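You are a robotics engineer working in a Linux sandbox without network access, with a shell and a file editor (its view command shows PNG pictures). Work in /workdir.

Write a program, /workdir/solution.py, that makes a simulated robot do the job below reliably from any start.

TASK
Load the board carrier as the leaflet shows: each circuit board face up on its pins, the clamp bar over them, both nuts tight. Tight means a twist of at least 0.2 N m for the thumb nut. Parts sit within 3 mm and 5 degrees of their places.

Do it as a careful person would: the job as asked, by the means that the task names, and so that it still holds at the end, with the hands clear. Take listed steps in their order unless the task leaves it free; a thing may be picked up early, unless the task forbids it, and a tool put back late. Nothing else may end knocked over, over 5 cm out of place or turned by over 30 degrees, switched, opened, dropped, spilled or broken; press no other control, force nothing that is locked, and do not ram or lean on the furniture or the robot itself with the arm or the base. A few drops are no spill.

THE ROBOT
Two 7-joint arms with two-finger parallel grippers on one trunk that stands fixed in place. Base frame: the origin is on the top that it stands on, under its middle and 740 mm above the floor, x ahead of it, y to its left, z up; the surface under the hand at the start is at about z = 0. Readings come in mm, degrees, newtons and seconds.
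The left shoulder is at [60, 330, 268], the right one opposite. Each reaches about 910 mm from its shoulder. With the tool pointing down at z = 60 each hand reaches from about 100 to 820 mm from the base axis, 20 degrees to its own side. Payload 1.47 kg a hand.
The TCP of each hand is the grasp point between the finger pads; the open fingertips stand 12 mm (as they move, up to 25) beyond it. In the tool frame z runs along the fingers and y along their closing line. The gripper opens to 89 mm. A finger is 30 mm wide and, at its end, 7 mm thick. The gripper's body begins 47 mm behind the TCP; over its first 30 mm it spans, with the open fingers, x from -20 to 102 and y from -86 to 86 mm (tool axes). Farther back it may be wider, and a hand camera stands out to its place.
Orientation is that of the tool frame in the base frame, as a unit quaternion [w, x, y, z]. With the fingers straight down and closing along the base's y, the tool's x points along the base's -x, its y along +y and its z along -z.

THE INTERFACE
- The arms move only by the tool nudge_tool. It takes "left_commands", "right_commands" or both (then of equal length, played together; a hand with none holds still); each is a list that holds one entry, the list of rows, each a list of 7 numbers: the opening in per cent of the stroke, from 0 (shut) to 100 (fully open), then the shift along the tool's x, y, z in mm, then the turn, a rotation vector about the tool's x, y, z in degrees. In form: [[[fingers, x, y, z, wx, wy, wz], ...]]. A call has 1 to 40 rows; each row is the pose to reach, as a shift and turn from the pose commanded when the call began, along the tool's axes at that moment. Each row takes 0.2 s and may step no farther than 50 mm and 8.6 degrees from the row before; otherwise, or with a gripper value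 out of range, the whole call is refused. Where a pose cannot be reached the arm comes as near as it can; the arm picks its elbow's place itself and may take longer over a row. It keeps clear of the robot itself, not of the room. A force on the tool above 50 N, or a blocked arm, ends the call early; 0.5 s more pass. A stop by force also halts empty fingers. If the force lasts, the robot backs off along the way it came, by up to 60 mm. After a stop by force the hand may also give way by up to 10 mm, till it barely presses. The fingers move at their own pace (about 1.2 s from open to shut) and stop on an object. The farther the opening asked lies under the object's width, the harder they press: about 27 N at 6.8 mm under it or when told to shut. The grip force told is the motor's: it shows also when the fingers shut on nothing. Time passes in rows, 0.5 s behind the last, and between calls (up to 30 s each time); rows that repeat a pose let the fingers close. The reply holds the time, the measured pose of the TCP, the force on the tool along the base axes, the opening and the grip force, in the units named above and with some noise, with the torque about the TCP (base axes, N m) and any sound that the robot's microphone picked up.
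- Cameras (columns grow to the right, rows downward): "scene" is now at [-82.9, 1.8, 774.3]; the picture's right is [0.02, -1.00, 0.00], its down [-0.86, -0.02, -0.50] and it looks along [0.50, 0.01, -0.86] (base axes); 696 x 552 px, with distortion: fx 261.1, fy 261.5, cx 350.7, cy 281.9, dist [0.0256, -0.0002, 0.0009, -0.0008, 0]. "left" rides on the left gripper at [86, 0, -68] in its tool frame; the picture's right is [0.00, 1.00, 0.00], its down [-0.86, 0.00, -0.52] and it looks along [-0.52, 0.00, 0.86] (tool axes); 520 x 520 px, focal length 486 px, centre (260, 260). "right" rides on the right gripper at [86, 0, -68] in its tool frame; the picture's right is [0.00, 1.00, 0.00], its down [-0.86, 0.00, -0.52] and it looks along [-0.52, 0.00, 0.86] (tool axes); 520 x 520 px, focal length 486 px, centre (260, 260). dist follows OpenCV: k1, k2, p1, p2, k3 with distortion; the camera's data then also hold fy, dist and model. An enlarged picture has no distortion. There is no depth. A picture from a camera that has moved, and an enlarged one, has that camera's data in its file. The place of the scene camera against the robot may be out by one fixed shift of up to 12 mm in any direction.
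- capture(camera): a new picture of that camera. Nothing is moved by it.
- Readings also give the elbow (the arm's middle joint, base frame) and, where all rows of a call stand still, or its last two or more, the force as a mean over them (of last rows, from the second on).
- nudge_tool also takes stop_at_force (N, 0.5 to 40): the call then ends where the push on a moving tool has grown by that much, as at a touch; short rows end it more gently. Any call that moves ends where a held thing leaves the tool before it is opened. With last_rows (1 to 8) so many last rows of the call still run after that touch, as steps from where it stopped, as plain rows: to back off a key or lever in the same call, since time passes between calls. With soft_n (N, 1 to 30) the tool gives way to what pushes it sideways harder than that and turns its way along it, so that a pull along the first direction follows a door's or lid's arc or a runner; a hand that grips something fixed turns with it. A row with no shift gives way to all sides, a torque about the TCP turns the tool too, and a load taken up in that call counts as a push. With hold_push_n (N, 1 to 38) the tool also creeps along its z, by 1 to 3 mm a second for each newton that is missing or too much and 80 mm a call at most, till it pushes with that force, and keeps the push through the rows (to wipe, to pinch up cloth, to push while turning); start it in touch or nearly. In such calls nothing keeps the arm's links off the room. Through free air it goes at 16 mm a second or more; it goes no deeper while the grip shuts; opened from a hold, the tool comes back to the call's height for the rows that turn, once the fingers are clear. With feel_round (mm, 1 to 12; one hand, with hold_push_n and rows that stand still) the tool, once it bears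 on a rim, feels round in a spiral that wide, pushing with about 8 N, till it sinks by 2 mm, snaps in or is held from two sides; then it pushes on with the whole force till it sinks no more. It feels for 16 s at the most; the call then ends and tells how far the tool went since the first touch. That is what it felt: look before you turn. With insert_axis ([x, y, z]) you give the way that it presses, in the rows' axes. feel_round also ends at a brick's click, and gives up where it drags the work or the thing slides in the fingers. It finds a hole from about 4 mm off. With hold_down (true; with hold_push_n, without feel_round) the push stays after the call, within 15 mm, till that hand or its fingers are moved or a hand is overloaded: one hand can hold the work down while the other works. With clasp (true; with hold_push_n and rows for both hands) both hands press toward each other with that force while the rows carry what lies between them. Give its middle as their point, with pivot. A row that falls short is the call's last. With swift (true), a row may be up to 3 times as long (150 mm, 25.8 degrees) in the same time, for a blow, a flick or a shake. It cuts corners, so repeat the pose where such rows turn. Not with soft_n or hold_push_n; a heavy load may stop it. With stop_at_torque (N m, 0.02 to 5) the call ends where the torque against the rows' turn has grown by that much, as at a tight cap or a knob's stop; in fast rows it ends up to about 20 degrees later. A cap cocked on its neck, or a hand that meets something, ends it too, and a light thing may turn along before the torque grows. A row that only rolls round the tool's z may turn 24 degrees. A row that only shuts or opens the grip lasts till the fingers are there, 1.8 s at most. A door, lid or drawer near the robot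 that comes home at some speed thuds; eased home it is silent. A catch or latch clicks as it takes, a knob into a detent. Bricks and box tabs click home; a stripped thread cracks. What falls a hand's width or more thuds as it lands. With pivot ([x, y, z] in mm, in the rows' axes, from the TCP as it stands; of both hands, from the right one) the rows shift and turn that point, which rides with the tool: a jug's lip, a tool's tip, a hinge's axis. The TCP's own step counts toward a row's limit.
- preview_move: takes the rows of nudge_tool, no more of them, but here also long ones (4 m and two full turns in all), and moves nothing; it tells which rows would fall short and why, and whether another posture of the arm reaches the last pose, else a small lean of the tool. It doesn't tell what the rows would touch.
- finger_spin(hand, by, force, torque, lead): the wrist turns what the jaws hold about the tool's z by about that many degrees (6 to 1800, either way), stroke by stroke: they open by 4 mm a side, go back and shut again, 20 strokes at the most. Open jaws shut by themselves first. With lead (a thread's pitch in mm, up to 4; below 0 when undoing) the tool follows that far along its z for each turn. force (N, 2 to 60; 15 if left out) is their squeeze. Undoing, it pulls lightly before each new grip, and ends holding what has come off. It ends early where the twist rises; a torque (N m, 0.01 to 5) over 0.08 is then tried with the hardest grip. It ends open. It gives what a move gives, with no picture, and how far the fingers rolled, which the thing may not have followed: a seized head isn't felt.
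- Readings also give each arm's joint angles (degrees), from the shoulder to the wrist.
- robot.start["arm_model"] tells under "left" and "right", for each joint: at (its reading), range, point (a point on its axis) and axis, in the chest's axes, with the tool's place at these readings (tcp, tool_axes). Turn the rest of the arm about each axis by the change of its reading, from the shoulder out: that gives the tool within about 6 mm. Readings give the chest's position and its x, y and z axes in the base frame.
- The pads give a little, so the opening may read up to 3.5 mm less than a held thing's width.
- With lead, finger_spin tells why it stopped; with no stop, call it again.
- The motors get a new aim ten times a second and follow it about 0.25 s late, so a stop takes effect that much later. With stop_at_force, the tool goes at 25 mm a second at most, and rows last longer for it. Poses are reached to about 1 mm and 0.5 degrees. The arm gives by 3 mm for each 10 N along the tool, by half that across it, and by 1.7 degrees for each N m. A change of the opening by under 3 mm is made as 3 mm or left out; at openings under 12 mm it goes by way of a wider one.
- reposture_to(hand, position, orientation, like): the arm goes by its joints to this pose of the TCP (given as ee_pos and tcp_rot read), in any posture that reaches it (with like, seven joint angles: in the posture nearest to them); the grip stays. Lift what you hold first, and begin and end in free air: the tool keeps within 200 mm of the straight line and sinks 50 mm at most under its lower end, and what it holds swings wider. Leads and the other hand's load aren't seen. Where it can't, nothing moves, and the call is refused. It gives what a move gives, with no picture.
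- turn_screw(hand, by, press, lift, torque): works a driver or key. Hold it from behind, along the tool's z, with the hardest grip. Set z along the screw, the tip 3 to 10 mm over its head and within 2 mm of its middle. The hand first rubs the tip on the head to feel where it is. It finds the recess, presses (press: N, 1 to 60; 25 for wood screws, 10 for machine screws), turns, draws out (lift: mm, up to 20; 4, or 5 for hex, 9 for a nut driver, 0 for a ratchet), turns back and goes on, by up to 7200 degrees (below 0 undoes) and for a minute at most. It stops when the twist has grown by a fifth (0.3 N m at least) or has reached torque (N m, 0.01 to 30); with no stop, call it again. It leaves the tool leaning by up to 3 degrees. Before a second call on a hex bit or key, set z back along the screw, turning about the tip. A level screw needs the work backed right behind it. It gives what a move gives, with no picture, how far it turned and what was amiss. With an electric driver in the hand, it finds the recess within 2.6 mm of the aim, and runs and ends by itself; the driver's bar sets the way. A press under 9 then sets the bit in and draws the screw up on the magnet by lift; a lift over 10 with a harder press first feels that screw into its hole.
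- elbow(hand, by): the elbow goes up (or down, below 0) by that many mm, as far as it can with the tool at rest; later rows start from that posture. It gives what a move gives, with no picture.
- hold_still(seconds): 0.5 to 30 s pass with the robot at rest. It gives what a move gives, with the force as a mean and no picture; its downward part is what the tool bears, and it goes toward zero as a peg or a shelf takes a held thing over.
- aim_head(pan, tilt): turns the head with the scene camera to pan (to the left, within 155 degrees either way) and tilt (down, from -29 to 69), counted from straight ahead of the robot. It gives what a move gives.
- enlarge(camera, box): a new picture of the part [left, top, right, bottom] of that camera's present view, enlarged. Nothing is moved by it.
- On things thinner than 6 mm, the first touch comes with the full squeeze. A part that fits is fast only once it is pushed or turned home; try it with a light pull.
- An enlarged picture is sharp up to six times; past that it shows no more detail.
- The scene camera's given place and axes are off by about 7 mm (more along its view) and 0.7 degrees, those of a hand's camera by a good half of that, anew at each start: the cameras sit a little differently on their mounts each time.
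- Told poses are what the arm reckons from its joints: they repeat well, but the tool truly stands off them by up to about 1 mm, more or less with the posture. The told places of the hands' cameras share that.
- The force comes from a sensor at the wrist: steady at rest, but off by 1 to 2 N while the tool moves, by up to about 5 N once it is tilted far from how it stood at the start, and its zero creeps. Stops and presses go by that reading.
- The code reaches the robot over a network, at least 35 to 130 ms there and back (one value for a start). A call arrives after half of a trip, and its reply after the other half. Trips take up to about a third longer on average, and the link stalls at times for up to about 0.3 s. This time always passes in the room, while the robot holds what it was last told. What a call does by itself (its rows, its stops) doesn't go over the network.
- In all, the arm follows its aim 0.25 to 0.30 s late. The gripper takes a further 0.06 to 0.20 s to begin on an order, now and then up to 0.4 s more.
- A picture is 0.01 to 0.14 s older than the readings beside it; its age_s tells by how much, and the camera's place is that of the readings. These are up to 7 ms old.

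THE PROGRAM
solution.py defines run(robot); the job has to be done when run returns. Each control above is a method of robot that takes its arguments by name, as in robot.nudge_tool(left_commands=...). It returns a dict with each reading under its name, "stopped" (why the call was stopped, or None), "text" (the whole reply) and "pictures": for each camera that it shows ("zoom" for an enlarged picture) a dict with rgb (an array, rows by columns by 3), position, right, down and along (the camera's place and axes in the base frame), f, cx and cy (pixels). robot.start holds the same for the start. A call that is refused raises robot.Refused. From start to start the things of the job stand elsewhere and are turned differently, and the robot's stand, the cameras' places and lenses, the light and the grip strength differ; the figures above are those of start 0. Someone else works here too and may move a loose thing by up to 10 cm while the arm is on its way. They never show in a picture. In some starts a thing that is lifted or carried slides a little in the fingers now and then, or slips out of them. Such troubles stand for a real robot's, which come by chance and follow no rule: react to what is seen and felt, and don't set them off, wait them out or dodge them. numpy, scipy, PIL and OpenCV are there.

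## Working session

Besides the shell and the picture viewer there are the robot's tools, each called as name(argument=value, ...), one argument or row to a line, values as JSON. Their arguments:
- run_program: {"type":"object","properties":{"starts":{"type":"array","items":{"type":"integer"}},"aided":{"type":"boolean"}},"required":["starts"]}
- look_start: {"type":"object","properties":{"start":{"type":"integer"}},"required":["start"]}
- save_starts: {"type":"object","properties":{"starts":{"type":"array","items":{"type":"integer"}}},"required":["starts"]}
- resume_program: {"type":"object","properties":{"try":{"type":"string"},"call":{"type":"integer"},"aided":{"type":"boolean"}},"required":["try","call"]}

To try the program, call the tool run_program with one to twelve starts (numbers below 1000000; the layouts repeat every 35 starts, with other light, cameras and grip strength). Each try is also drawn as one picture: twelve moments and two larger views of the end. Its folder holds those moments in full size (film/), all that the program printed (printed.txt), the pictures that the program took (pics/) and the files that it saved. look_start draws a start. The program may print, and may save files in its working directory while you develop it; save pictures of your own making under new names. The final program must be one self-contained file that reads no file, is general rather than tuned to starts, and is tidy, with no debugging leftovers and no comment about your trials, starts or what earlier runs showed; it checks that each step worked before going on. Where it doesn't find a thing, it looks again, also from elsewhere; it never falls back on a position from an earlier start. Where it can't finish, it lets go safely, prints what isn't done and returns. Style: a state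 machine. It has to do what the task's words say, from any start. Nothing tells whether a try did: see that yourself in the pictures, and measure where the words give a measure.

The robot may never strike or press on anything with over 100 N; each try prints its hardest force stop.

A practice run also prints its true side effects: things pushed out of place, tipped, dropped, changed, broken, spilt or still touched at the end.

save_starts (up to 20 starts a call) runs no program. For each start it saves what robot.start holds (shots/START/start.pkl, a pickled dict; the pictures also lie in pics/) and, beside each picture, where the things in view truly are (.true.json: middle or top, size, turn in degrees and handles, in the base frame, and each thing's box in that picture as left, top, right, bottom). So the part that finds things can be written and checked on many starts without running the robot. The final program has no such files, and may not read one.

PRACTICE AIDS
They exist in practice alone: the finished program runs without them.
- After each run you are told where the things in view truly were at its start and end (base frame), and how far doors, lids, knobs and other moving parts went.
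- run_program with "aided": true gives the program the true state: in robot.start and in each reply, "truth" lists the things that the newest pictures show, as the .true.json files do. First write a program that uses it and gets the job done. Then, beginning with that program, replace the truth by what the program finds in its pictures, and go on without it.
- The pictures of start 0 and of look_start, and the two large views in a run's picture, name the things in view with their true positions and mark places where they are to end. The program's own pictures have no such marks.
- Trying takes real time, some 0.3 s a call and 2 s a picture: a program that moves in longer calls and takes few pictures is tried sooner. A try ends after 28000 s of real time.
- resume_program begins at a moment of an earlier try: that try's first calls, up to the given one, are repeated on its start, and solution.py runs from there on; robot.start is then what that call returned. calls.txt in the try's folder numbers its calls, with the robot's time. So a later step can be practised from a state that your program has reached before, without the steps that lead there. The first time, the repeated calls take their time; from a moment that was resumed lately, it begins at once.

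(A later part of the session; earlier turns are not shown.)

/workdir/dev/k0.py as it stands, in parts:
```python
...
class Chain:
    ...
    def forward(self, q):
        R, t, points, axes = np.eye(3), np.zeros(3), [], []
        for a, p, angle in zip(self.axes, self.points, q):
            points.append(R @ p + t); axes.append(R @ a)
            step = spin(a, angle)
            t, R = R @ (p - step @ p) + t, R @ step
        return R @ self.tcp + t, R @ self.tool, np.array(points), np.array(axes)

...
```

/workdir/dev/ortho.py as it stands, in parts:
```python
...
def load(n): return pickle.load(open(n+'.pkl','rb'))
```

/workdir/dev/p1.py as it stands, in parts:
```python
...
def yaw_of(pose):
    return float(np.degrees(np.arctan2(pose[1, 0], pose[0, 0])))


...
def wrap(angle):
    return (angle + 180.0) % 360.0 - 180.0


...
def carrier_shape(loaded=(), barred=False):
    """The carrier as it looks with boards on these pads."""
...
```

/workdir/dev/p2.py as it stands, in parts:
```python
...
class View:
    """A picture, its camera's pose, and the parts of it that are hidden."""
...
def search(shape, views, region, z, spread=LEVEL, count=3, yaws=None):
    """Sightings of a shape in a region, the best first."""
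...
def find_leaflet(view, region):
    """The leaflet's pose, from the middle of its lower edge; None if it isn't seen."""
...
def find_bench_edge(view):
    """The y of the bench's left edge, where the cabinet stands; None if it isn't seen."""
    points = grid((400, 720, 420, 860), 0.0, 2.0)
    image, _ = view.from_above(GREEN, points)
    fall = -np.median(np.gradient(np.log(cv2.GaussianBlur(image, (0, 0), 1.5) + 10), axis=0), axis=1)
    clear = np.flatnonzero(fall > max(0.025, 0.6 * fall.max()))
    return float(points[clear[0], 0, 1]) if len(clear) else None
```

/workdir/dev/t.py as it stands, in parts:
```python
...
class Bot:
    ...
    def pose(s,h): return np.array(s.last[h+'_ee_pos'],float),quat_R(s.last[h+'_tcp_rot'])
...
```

View /workdir/start0/pics/000_scene.png

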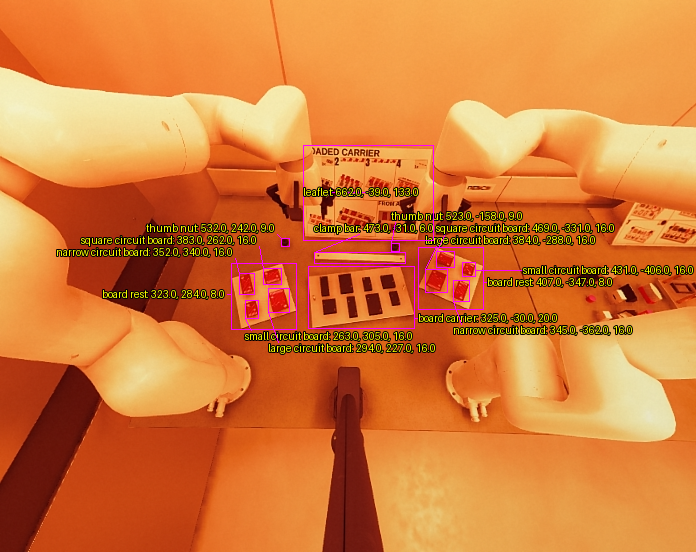

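```bash
cd /workdir; cat > dev/load.py <<'E'
import os,pickle,json,time,glob
here=os.path.dirname(os.path.abspath(__file__))
def dbg(*a,**k): pass
for _f in sorted(glob.glob(here+'/p[0-9].py')):
    exec(compile(open(_f).read(),_f,'exec'))
def pk(f): return pickle.load(open(f,'rb'))
def truth(s): return json.load(open(f'/workdir/shots/{s}/pics/000_scene.true.json'))['things']
np.set_printoptions(precision=2,suppress=True,linewidth=150)
E
cat > dev/t_survey.py <<'E'
import sys; sys.path.insert(0,'/workdir/dev')
from load import *
def near(T,name,pose):
    c=[t for t in T if name in t['name']]
    if not c: return '?'
    t=min(c,key=lambda t:np.hypot(*(np.array(t['centre'][:2])-pose[:2,3])))
    return '%5.0f %5.0f y%5.0f'%(*(pose[:2,3]-t['centre'][:2]),wrap(yaw_of(pose)-t['yaw']))
for s in map(int,sys.argv[1:]):
    d=f'/workdir/runs/009_start{s}/'; T=truth(s)
    t0=time.time()
    whole=View(pk(d+'s.pkl')['pic']); tiles=[View(pk(d+f't{i}.pkl')['pic']) for i in range(3)]
    print('== start',s,[t.channels[0].shape for t in tiles], tiles[0].focal, whole.focal)
    R=(100,660,-500,620)
    for f in search(carrier_shape(),tiles,(150,450,-200,300),PLATE_TOP,count=2)[:2]:
        print('carrier',near(T,'carrier',f.pose),'%.2f %.2f'%(f.score,f.seen),'%.1f'%(time.time()-t0))
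    for k in SHAPES:
        z={'bar':12,'nut':18}.get(k,16.6)
        for f in search(SHAPES[k],tiles,R,z,count=4)[:4]:
            print('%-8s'%k,near(T,k,f.pose),'%.2f %.2f'%(f.score,f.seen),'%.1f'%(time.time()-t0))
    L=find_leaflet(whole,(440,620,-260,280))
    print('leaflet',None if L is None else near(T,'leaflet',L), find_bench_edge(whole),'%.1f'%(time.time()-t0))
E
python dev/t_survey.py 2 10
```

```text
== start 2 [(549, 696), (549, 696), (549, 696)] [831.1 831.1] [337.2 337.7]
carrier     4     0 y   -0 0.96 1.00 0.6
carrier    10   139 y  180 0.51 1.00 0.6
narrow       1     5 y   -1 1.00 1.00 2.3
narrow       7    -3 y   -1 1.00 1.00 2.3
narrow     -37    70 y  179 0.70 1.00 2.3
large        3     4 y   -1 1.00 1.00 4.1
large        6    -1 y   -1 1.00 1.00 4.1
small        1     3 y   -2 1.00 1.00 5.7
small        7    -2 y   -1 1.00 1.00 5.7
small      -91   -50 y   -2 0.70 1.00 5.7
square       6    -2 y   -1 1.00 1.00 7.4
square       2     3 y   -1 1.00 1.00 7.4
bar          2     2 y   -1 0.96 1.00 8.1
bar         57    10 y   -0 0.64 1.00 8.1
bar       -254    88 y   -1 0.42 1.00 8.1
bar       -253   125 y   -1 0.39 1.00 8.1
nut          0     2 y -113 1.00 1.00 8.2
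nut          3    -8 y -153 0.57 1.00 8.2
nut       -102   253 y -113 0.55 1.00 8.2
nut        188   284 y -113 0.49 1.00 8.2
leaflet   -84     0 y   -1 534.0 8.5
== start 10 [(549, 696), (549, 696), (549, 696)] [829.7 829.7] [309.6 310.1]
carrier   -24     3 y    0 0.74 1.00 0.6
carrier   113    -4 y -180 0.52 1.00 0.6
narrow     -21     7 y    1 1.00 1.00 2.3
narrow     -29    -2 y    1 1.00 1.00 2.3
narrow      58   -18 y    1 0.70 1.00 2.3
large      -21     5 y    0 1.00 1.00 4.2
large       46   495 y -160 1.00 1.00 4.2
small      -22     8 y    0 1.00 1.00 5.8
small      -23   686 y -161 1.00 1.00 5.8
square     -23     7 y    0 1.00 1.00 7.4
square     -28    -0 y    1 1.00 1.00 7.4
square    -112    -4 y -179 0.78 1.00 7.4
bar        -30     2 y -180 0.94 1.00 8.1
bar         29   -21 y -175 0.61 1.00 8.1
bar       -261  -108 y  -92 0.34 1.00 8.1
bar       -235  -109 y  -92 0.31 1.00 8.1
nut        -27     8 y -143 1.00 1.00 8.1
nut        344    41 y  113 0.69 1.00 8.1
nut        -30    -5 y  113 0.59 1.00 8.1
nut        297   -70 y  113 0.47 1.00 8.1
leaflet  -112     2 y    1 738.0 8.5
```

```bash
cd /workdir; python - <<'E'
import cv2,numpy as np
rows=[]
for s in (2,10):
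    rows.append(np.hstack([cv2.imread(f'runs/009_start{s}/t{i}.png') for i in (2,1,0)]))
cv2.imwrite('v.png',np.vstack(rows))
E
python dev/t_survey.py 4 9 16 18 25 26 32 | awk '$1!~/narrow|large|small|square/ || $(NF-2)>0.72'
```

```text
== start 4 [(549, 696), (549, 696), (549, 696)] [830.8 830.8] [350.7 351.2]
carrier    -8    -2 y   -1 0.71 1.00 0.6
carrier   -11    76 y  179 0.38 1.00 0.6
narrow      -9     5 y   -1 1.00 1.00 2.3
narrow      -9    -9 y   -1 0.95 1.00 2.3
large       -8    -6 y   -1 0.99 1.00 4.1
large      -10     2 y   -1 0.99 1.00 4.1
small       -7    -8 y   -1 1.00 1.00 5.6
small      -11     5 y   -1 0.99 1.00 5.6
small      -79    53 y   -2 0.76 1.00 5.6
square     -12     4 y   -1 1.00 1.00 7.2
square     -10    -7 y   -1 1.00 1.00 7.2
square     -93    -6 y  179 0.74 1.00 7.2
bar        -13    -7 y  179 0.94 1.00 7.9
bar        -12    47 y  179 0.72 1.00 7.9
bar         94  -207 y -180 0.63 1.00 7.9
bar        -11   119 y  179 0.55 1.00 7.9
nut        -25   -15 y  -15 0.66 1.00 8.0
nut       -236   106 y  -18 0.50 1.00 8.0
nut        -21     2 y  -18 0.45 1.00 8.0
nut        153   115 y  -18 0.45 1.00 8.0
leaflet   -97    -2 y   -1 726.0 8.3
== start 9 [(549, 696), (549, 696), (549, 696)] [832.4 832.4] [343.8 344.3]
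carrier    -6     3 y    1 0.74 1.00 0.6
carrier    56    -7 y -179 0.42 1.00 0.6
narrow      -2     9 y    1 1.00 1.00 2.3
narrow     -12    -4 y   -0 0.92 1.00 2.3
large       -3     7 y    1 1.00 1.00 4.0
large      -10    -2 y    0 0.98 1.00 4.0
small       -4    10 y    1 1.00 1.00 5.5
small      -10    -4 y   -0 1.00 1.00 5.5
square      -5     8 y    1 1.00 1.00 7.0
square     -12    -2 y    0 1.00 1.00 7.0
square     -86   -41 y -180 0.80 1.00 7.0
bar        -12     7 y -179 0.88 1.00 7.6
bar        -16   -88 y -179 0.58 1.00 7.6
bar        -17  -115 y -178 0.51 1.00 7.6
bar        -20  -159 y -179 0.51 1.00 7.6
nut         -8    -1 y -137 1.00 1.00 7.7
nut         -5    10 y  133 0.55 1.00 7.7
nut        394   -94 y -137 0.40 1.00 7.7
nut        347   212 y  133 0.40 1.00 7.7
leaflet   -90     6 y    1 534.0 8.0
== start 16 [(549, 696), (549, 696), (549, 696)] [830.3 830.3] [344.4 344.9]
carrier    -6     6 y   -0 1.00 1.00 0.5
carrier   -16  -134 y  180 0.56 1.00 0.5
narrow      -7     7 y   -0 1.00 1.00 2.2
narrow      -4     4 y   -1 1.00 1.00 2.2
narrow      77     3 y    0 0.75 1.00 2.2
large       -4     5 y   -1 1.00 1.00 3.8
large       -7     6 y   -0 1.00 1.00 3.8
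small       -8     7 y   -0 1.00 1.00 5.3
small       -4     4 y   -1 0.99 1.00 5.3
small       -4    83 y   -0 0.81 1.00 5.3
square      -7     7 y   -0 1.00 1.00 6.8
square      -5     4 y   -1 1.00 1.00 6.8
bar         -6     5 y  180 1.00 1.00 7.5
bar         -6    21 y  180 0.77 1.00 7.5
bar       -305   -35 y  176 0.42 1.00 7.5
nut        -15     8 y  -18 0.59 1.00 7.6
nut         -6  -212 y  138 0.50 1.00 7.6
nut       -322   273 y  -18 0.45 1.00 7.6
nut       -333   133 y  -18 0.40 1.00 7.6
leaflet   -96     1 y   -1 544.0 7.9
== start 18 [(549, 696), (549, 696), (549, 696)] [832.8 832.8] [360.7 361.2]
carrier    -3    -1 y   -0 1.00 1.00 0.5
carrier   -27  -139 y -180 0.52 1.00 0.5
narrow      -2    -0 y    0 1.00 1.00 2.2
narrow      -4    -2 y   -0 1.00 1.00 2.2
large       -2    -1 y    0 1.00 1.00 3.9
large     -107   539 y  158 0.90 1.00 3.9
small       -3    -0 y    0 1.00 1.00 5.3
small     -162   703 y  158 0.96 1.00 5.3
square      -3    -1 y    0 1.00 1.00 6.9
square      -4    -3 y    0 0.99 1.00 6.9
bar         -2    -2 y -180 1.00 1.00 7.5
bar         11    78 y -179 0.66 1.00 7.5
bar        386   -45 y -169 0.56 1.00 7.5
bar        102    -3 y -180 0.42 1.00 7.5
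nut         -4     1 y  144 1.00 1.00 7.6
nut        -11    -2 y   92 0.60 1.00 7.6
nut       -192   -37 y   92 0.50 1.00 7.6
nut        129   166 y   92 0.42 1.00 7.6
leaflet   -92    -2 y    1 686.0 7.9
== start 25 [(549, 696), (549, 696), (549, 696)] [829.5 829.5] [327.6 328. ]
carrier    -2     5 y    0 0.97 1.00 0.5
carrier   -37   140 y -180 0.53 1.00 0.5
narrow      -5     5 y    1 1.00 1.00 2.1
narrow    -147  -685 y -160 0.83 1.00 2.1
large       -4     4 y    1 1.00 1.00 3.8
large       -0     6 y   -0 1.00 1.00 3.8
small       -1     8 y   -1 1.00 1.00 5.3
small       -4     4 y    1 1.00 1.00 5.3
square      -1     7 y   -0 1.00 1.00 6.7
square      -5     5 y    1 1.00 1.00 6.7
square     -89    10 y -179 0.78 1.00 6.7
bar         -4     8 y  180 0.97 1.00 7.4
bar         -6    -9 y  180 0.80 1.00 7.4
bar         -3    25 y  180 0.78 1.00 7.4
bar       -273    -6 y -162 0.46 1.00 7.4
nut        -15     2 y -141 0.70 1.00 7.5
nut         -9    14 y -113 0.55 1.00 7.5
nut       -211  -225 y -141 0.45 1.00 7.5
nut       -222   348 y -113 0.45 1.00 7.5
leaflet   -91     3 y    0 498.0 7.8
== start 26 [(549, 696), (549, 696), (549, 696)] [830.4 830.4] [338.5 339. ]
carrier     1    -5 y   -1 0.97 1.00 0.5
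carrier    61     7 y  179 0.52 1.00 0.5
narrow      -1    -4 y   -0 1.00 1.00 2.1
narrow       1    -9 y   -1 1.00 1.00 2.1
large        1    -7 y   -1 1.00 1.00 3.8
large       -1    -5 y   -0 1.00 1.00 3.8
small       -2    -4 y   -1 1.00 1.00 5.3
small        2    -7 y   -1 1.00 1.00 5.3
square      -1    -5 y   -0 1.00 1.00 6.8
square       1    -7 y   -1 1.00 1.00 6.8
bar         -2    -7 y   -0 0.92 1.00 7.5
bar         81   -40 y  -12 0.62 1.00 7.5
bar       -238    -1 y  -90 0.40 1.00 7.5
bar       -255    -4 y  -89 0.40 1.00 7.5
nut        182  -391 y  164 0.71 1.00 7.6
nut         -6   -13 y  164 0.54 1.00 7.6
nut        139  -294 y  164 0.47 1.00 7.6
nut        178  -141 y  164 0.46 1.00 7.6
leaflet   -88    -7 y   -0 526.0 7.9
== start 32 [(549, 696), (549, 696), (549, 696)] [833. 833.] [274.7 275.1]
carrier    -2   -11 y   -1 1.00 1.00 0.5
carrier    21    47 y  179 0.52 1.00 0.5
narrow      -7   -13 y   -1 1.00 1.00 2.1
narrow       4   -12 y   -1 1.00 1.00 2.1
large        3   -11 y   -1 1.00 1.00 3.9
large       -6   -13 y   -1 1.00 1.00 3.9
small       -7   -15 y   -1 1.00 1.00 5.4
small        4   -10 y   -1 1.00 1.00 5.4
square      -5   -15 y   -1 1.00 1.00 7.0
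square       3   -13 y   -1 1.00 1.00 7.0
square     -82   -16 y  179 0.79 1.00 7.0
bar         -2   -15 y   -1 1.00 1.00 7.7
bar         -3   -32 y   -1 0.83 1.00 7.7
bar         -2     1 y   -1 0.78 1.00 7.7
bar       -360    84 y  -20 0.45 1.00 7.7
nut          3    -9 y    0 1.00 1.00 7.8
nut         -9   -14 y  -14 0.54 1.00 7.8
nut        267    44 y  -14 0.53 1.00 7.8
nut       -237   -18 y  -14 0.47 1.00 7.8
leaflet   -95   -18 y   -1 574.0 8.1
```

View /workdir/v.png

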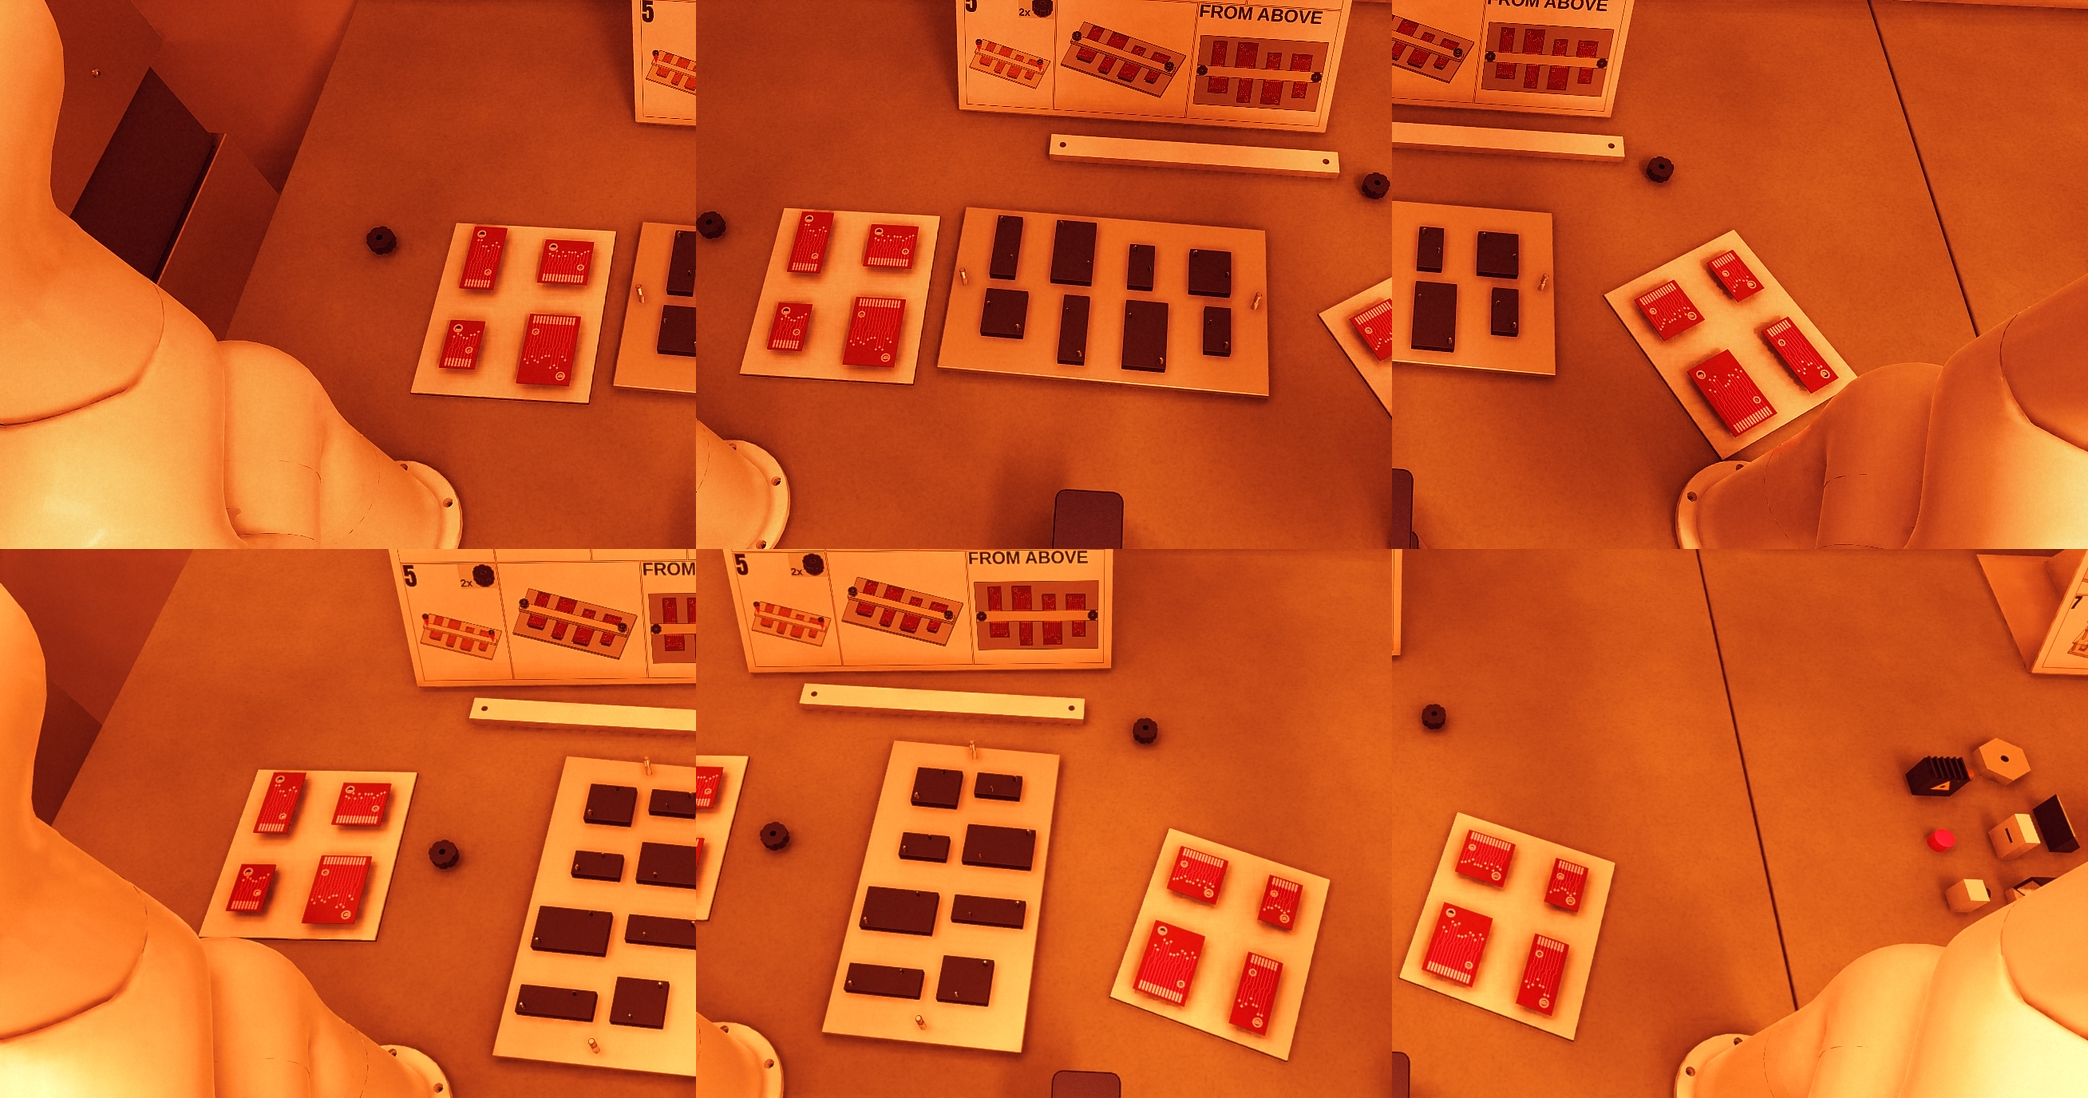

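```bash
cd /workdir; cat dev/t2.py; python - <<'E'
import pickle,numpy as np
s=pickle.load(open('shots/0/start.pkl','rb'))
print(s.keys())
np.set_printoptions(precision=2,suppress=True,linewidth=150)
print(s['arm_model']['left'])
exec(open('dev/lib0.py').read()); exec(open('dev/k0.py').read())
for h in('left','right'):
    C=Chain(s['arm_model'][h],np.array(s['chest position']))
    print(C.points,C.axes,C.tcp,C.tool,C.sign)
    p,R,P,A=C.forward([80,0,-70,75,0,105,0]); print(p,P)
E
cat runs/009_start2/printed.txt runs/009_start2/calls.txt
```

```text
from ba import *
x,names,grp=pickle.load(open('/workdir/dev/ba.pkl','rb'))
D4='/workdir/runs/004_start0/'
def grid(o,s,w,h,step=5):
    o=o.copy()
    for u in np.arange(-(w//2//step)*step,w/2,step): cv2.line(o,(int((u+w/2)*s),0),(int((u+w/2)*s),12 if u%10 else (25 if u else 50)),(0,255,255),1)
    for v in np.arange(-(h//2//step)*step,h/2,step): cv2.line(o,(0,int((v+h/2)*s)),(12 if v%10 else (25 if v else 50),int((v+h/2)*s)),(0,255,255),1)
    return o
a=ortho(corr(load(D4+'a_board')['pic'],x[:6]),(383.8,-288.2),-117.2,16.6,60,80,8)
b=ortho(corr(load(D+'r0_z0')['pic'],x[:6]),(345.4,-362.2),62.9,16.6,44,80,8)
c=ortho(corr(load(D4+'a_nut')['pic'],x[:6]),(523,-158),0,18,40,40,8); c=np.clip(c*2.5,0,255).astype(np.uint8)
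d=ortho(corr(load(D4+'a_nut')['pic'],x[:6]),(473+146*np.cos(np.radians(-91)),-31+146*np.sin(np.radians(-91))),-91,12,40,40,8)
cv2.imwrite('/workdir/v2.png',np.hstack([grid(a,8,60,80),grid(b,8,44,80),np.vstack([grid(c,8,40,40),grid(d,8,40,40)])])[...,::-1])
# bar in one picture
pic=corr(load(D+'c1')['pic'],x[:6]+x[35:41])
def tri(obs):
    A=0;b=0
    for pic,(u,v) in obs:
        r=pic['along']+pic['right']*(u-pic['cx'])/pic['f']+pic['down']*(v-pic['cy'])/pic['f']; r/=np.linalg.norm(r); M=np.eye(3)-np.outer(r,r); A=A+M; b=b+M@pic['position']
    return np.linalg.solve(A,b)
sc=load(D4+'a_leaf')['pic']; hl=corr(load(D4+'a_leaf2')['pic'],x[:6])
def onz(pic,u,v,z):
    r=pic['along']+pic['right']*(u-pic['cx'])/pic['f']+pic['down']*(v-pic['cy'])/pic['f']; return pic['position']+r*(z-pic['position'][2])/r[2]
print('leaflet scene',onz(sc,48,483,2),onz(sc,589,499,2),onz(sc,23,48,265),onz(sc,658,69,265))
print('leaflet hand',onz(hl,520-45,520-367,2),onz(hl,520-495,520-367,2))
print('bar holes',onz(hl,520-77,520-456.3,12),onz(hl,520-453.3,520-456.8,12),'ends',onz(hl,520-53.5,520-474,12),onz(hl,520-476,520-474.5,12))
dict_keys(['stopped', 'text', 'clock', 'left_ee_pos', 'left_tcp_rot', 'left_ft_force', 'left_ft_torque', 'left_opening', 'left_grip_force', 'left_joint angles', 'left_elbow', 'right_ee_pos', 'right_tcp_rot', 'right_ft_force', 'right_ft_torque', 'right_opening', 'right_grip_force', 'right_joint angles', 'right_elbow', 'chest position', 'chest axes', 'head pan, tilt', 'pictures', 'arm_model'])
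{'at': [40.31, -7.4, -11.89, 121.35, -1.66, 65.91, -150.84], 'range': [[-175.0, 175.0], [-116.0, 118.0], [-175.0, 175.0], [-3.0, 181.0], [-175.0, 175.0], [-95.0, 178.0], [-175.0, 175.0]], 'point': [[60.0, 330.0, 0.0], [60.0, 330.0, 0.0], [31.2, 354.4, 290.6], [77.1, 329.7, 297.2], [378.7, 163.7, 228.1], [378.7, 163.7, 228.1], [445.0, 126.7, 131.1]], 'axis': [[0.0, 0.0, -1.0], [0.6469, 0.7626, 0.0], [0.0982, -0.0833, -0.9917], [0.4772, 0.8784, -0.0265], [-0.7969, 0.4453, 0.4082], [0.4877, 0.873, -0.0002], [0.0002, 0.0001, 1.0]], 'slides': [False, False, False, False, False, False, False], 'tcp': [445.0, 126.6, -18.7], 'tool_axes': [[-1.0, 0.0005, 0.0002], [0.0005, 1.0, -0.0001], [-0.0002, -0.0001, -1.0]]}
[[  60.1   330.    268.  ]
 [  60.1   330.    268.  ]
 [  60.1   329.98  561.04]
 [ 112.64  330.01  561.02]
 [  35.12  329.94  903.49]
 [  35.12  329.94  903.49]
 [ -40.82  329.99 1000.48]] [[ 0.  0. -1.]
 [-0.  1.  0.]
 [-0.  0. -1.]
 [-0.  1.  0.]
 [ 0.  0. -1.]
 [ 0.  1.  0.]
 [ 0.  0. -1.]] [ -40.79  330.07 1150.28] [[-1. -0. -0.]
 [ 0. -1. -0.]
 [-0. -0.  1.]] [-1.  1. -1.  1. -1.  1. -1.]
[492.61 253.83 477.75] [[ 60.1  330.   268.  ]
 [ 60.1  330.   268.  ]
 [ 60.08 330.   561.04]
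 [111.82 320.91 561.02]
 [417.83 266.9  724.54]
 [417.83 266.9  724.54]
 [492.62 253.75 627.55]]
[[  60.1  -330.    268.  ]
 [  60.1  -330.    268.  ]
 [  60.13 -329.96  561.07]
 [ 112.65 -330.    560.98]
 [  35.13 -330.04  903.47]
 [  35.13 -330.04  903.47]
 [ -40.88 -330.03 1000.47]] [[ 0.  0.  1.]
 [-0.  1.  0.]
 [ 0.  0.  1.]
 [-0.  1.  0.]
 [ 0. -0.  1.]
 [ 0.  1. -0.]
 [-0. -0.  1.]] [ -40.89 -329.97 1150.27] [[-1.  0. -0.]
 [-0. -1. -0.]
 [-0. -0.  1.]] [1. 1. 1. 1. 1. 1. 1.]
[ 492.7  -253.68  477.72] [[  60.1  -330.    268.  ]
 [  60.1  -330.    268.  ]
 [  60.07 -329.97  561.07]
 [ 111.8  -320.89  560.98]
 [ 417.84 -266.96  724.51]
 [ 417.84 -266.96  724.51]
 [ 492.69 -253.74  627.52]]
left [71.3, -0.6, -60.8, 75.4, -0.4, 104.7, 0.3] None
right [70.3, 0.0, -60.3, 75.1, 0.1, 105.0, 0.0] None
1 3.5 s reposture_to
2 7.0 s reposture_to
3 8.1 s aim_head
4 8.2 s capture
5 8.3 s enlarge
6 8.3 s enlarge
7 8.4 s enlarge
```

```bash
cd /workdir; cat dev/t.py; cat dev/ortho.py
```

```text
import numpy as np, cv2, pickle, time
from scipy.spatial.transform import Rotation as Rot

def quat_R(q): return Rot.from_quat([q[1],q[2],q[3],q[0]]).as_matrix()
def R_quat(R):
    q=Rot.from_matrix(R).as_quat(); return [float(q[3]),float(q[0]),float(q[1]),float(q[2])]
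DOWN=np.diag([-1.,1.,-1.])
def Rz(d): return Rot.from_euler('z',d,degrees=True).as_matrix()
def Ry(d): return Rot.from_euler('y',d,degrees=True).as_matrix()
def down(yaw,pitch=0): return Rz(yaw)@DOWN@Ry(pitch)

class Bot:
    def __init__(s,robot):
        s.r=robot; s.last=robot.start; s.grip={'left':100,'right':100}; s.n=0; s.truth=robot.start.get('truth')
    def pose(s,h): return np.array(s.last[h+'_ee_pos'],float),quat_R(s.last[h+'_tcp_rot'])
    def call(s,name,**k):
        r=getattr(s.r,name)(**k)
        if 'left_ee_pos' in r: s.last=r
        return r
    def move(s,h,p,R=None,grip=None,step=40,astep=8,hold=1,**k):
        p0,R0=s.pose(h)
        if R is None: R=R0
        if grip is not None: s.grip[h]=grip
        d=R0.T@(np.array(p,float)-p0); w=Rot.from_matrix(R0.T@R).as_rotvec(degrees=True)
        n=max(1,int(np.ceil(max(np.linalg.norm(d)/step,np.linalg.norm(w)/astep))))
        rows=[[s.grip[h]]+[float(x) for x in np.r_[d*i/n,w*i/n]] for i in range(1,n+1)]
        rows+=[rows[-1]]*hold
        r=s.call('nudge_tool',**{h+'_commands':[rows]},**k)
        p1,R1=s.pose(h)
        print(h,'to',np.round(p,1),'err',np.round(p1-p,1),np.round(Rot.from_matrix(R1@R.T).as_rotvec(degrees=True),2),'F',r[h+'_ft_force'],'open',r[h+'_opening'],'j',r[h+'_joint angles'],r['stopped'],list(r.get('pictures',{})),r['clock'])
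        return r
    def snap(s,cam,name,box=None):
        r=s.r.capture(camera=cam) if box is None else s.r.enlarge(camera=cam,box=box)
        pic=r['pictures'][cam if box is None else 'zoom']
        pickle.dump(dict(pic=pic,truth=r.get('truth'),state={k:v for k,v in s.last.items() if k!='pictures'}),open(name+'.pkl','wb'))
        cv2.imwrite(name+'.png',np.ascontiguousarray(pic['rgb'][...,::-1]))
        return pic
def spin(axis, degrees):
    return Rot.from_rotvec(np.asarray(axis, float) * np.radians(degrees)).as_matrix()

def wrap(a):
    return (a + 180.0) % 360.0 - 180.0

class Chain:
    def __init__(self, model, chest):
        self.range = np.array(model['range'], float)
        self.points = np.array(model['point'], float) + chest
        self.axes = np.array([a / np.linalg.norm(a) for a in np.array(model['axis'], float)])
        self.tcp, self.tool = np.array(model['tcp']) + chest, np.array(model['tool_axes']).T
        self.tcp, self.tool, self.points, self.axes = self.forward(-np.array(model['at']))
        self.sign = np.sign(self.axes[np.arange(7), [2, 1, 2, 1, 2, 1, 2]])

    def forward(self, q):
        R, t, points, axes = np.eye(3), np.zeros(3), [], []
        for a, p, angle in zip(self.axes, self.points, q):
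            points.append(R @ p + t); axes.append(R @ a)
            step = spin(a, angle)
            t, R = R @ (p - step @ p) + t, R @ step
        return R @ self.tcp + t, R @ self.tool, np.array(points), np.array(axes)

    def inverse(self, p, R, last):
        S, E, W, F = self.points[[0, 3, 4, 6]]
        G = R @ self.tool.T
        G6 = G @ spin(self.axes[6], -last)
        wrist = p + G @ (F - self.tcp) + G6 @ (W - F)
        s = G6.T @ (S - wrist)
        up, fore = S - E, W - E
        c = (up @ up + fore @ fore - s @ s) / (2 * np.linalg.norm(up) * np.linalg.norm(fore))
        if abs(c) > 1: return []
        bend = np.degrees(np.arctan2(up[0], up[2]) - np.arctan2(fore[0], fore[2]) - np.arccos(c)) % 360
        m = Ry(-bend) @ up - fore
        if abs(s[1]) > abs(m[0]): return []
        out = []
        a = np.degrees(np.arcsin(-s[1] / m[0]))
        for j5 in (a, wrap(180 - a)):
            k = Rz(-j5) @ m
            j6 = wrap(np.degrees(np.arctan2(k[0], k[2]) - np.arctan2(s[0], s[2])))
            T = G6 @ (Ry(bend) @ Rz(j5) @ Ry(j6)).T
            for side in (1, -1):
                j = np.degrees([np.arctan2(side * T[1, 2], side * T[0, 2]), side * np.arccos(np.clip(T[2, 2], -1, 1)), np.arctan2(side * T[2, 1], -side * T[2, 0])])
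                q = np.r_[np.r_[j, bend, j5, j6] * self.sign[:6], last]
                if np.all(q > self.range[:, 0] + 3) and np.all(q < self.range[:, 1] - 3): out.append(q)
        return out
import sys; sys.path.insert(0,'/workdir/dev'); from ortho import *
out=[]
d=pickle.load(open(f'/workdir/shots/0/start.pkl','rb'))
for n,h in (('h0','left'),('h3','right')):
    pic=load('/workdir/runs/006_start0/'+n)['pic']; im=pic['rgb'].copy()
    c=Chain(d['arm_model'][h],np.array(d['chest position'])); p,R,P,A=c.forward(d[h+'_joint angles'])
    for j,r in((1,58),(3,50),(5,42)):
      for off,col in((0,(0,0,0)),(75,(0,90,255)),(-75,(0,200,0))):
        b=P[j]+off*A[j]
        v=b-pic['position']; v/=np.linalg.norm(v); e1=np.cross(v,[0,1,0.1]); e1/=np.linalg.norm(e1); e2=np.cross(v,e1); a=np.linspace(0,6.283,30)[:,None]
        cv2.polylines(im,[proj(pic,b+r*(np.cos(a)*e1+np.sin(a)*e2)).astype(np.int32)],True,col,1,cv2.LINE_AA)
    out.append(im[150:500,200:696] if h=='left' else im[150:500,:496])
cv2.imwrite('/workdir/v.png',cv2.resize(np.hstack(out),None,fx=1.4,fy=1.4)[...,::-1])
import numpy as np, cv2, pickle
def proj(pic,P):
    d=np.asarray(P,float)-pic['position']
    z=d@pic['along']; x=d@pic['right']/z; y=d@pic['down']/z
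    if 'dist' in pic:
        k1,k2,p1,p2,k3=pic['dist']; r2=x*x+y*y; g=1+k1*r2+k2*r2*r2+k3*r2**3
        x,y=x*g+2*p1*x*y+p2*(r2+2*x*x), y*g+p1*(r2+2*y*y)+2*p2*x*y
    return np.stack([pic['f']*x+pic['cx'],pic.get('fy',pic['f'])*y+pic['cy']],-1)
def ortho(pic,c,yaw,z,w,h,s):
    a=np.radians(yaw); u=np.array([np.cos(a),np.sin(a),0]); v=np.array([-np.sin(a),np.cos(a),0])
    U,V=np.meshgrid((np.arange(int(w*s))+.5)/s-w/2,h/2-(np.arange(int(h*s))+.5)/s)
    P=np.array([c[0],c[1],z])+U[...,None]*u+V[...,None]*v
    q=(proj(pic,P)-.5).astype(np.float32)
    return cv2.remap(pic['rgb'],q[...,0],q[...,1],cv2.INTER_CUBIC)
def load(n): return pickle.load(open(n+'.pkl','rb'))
```

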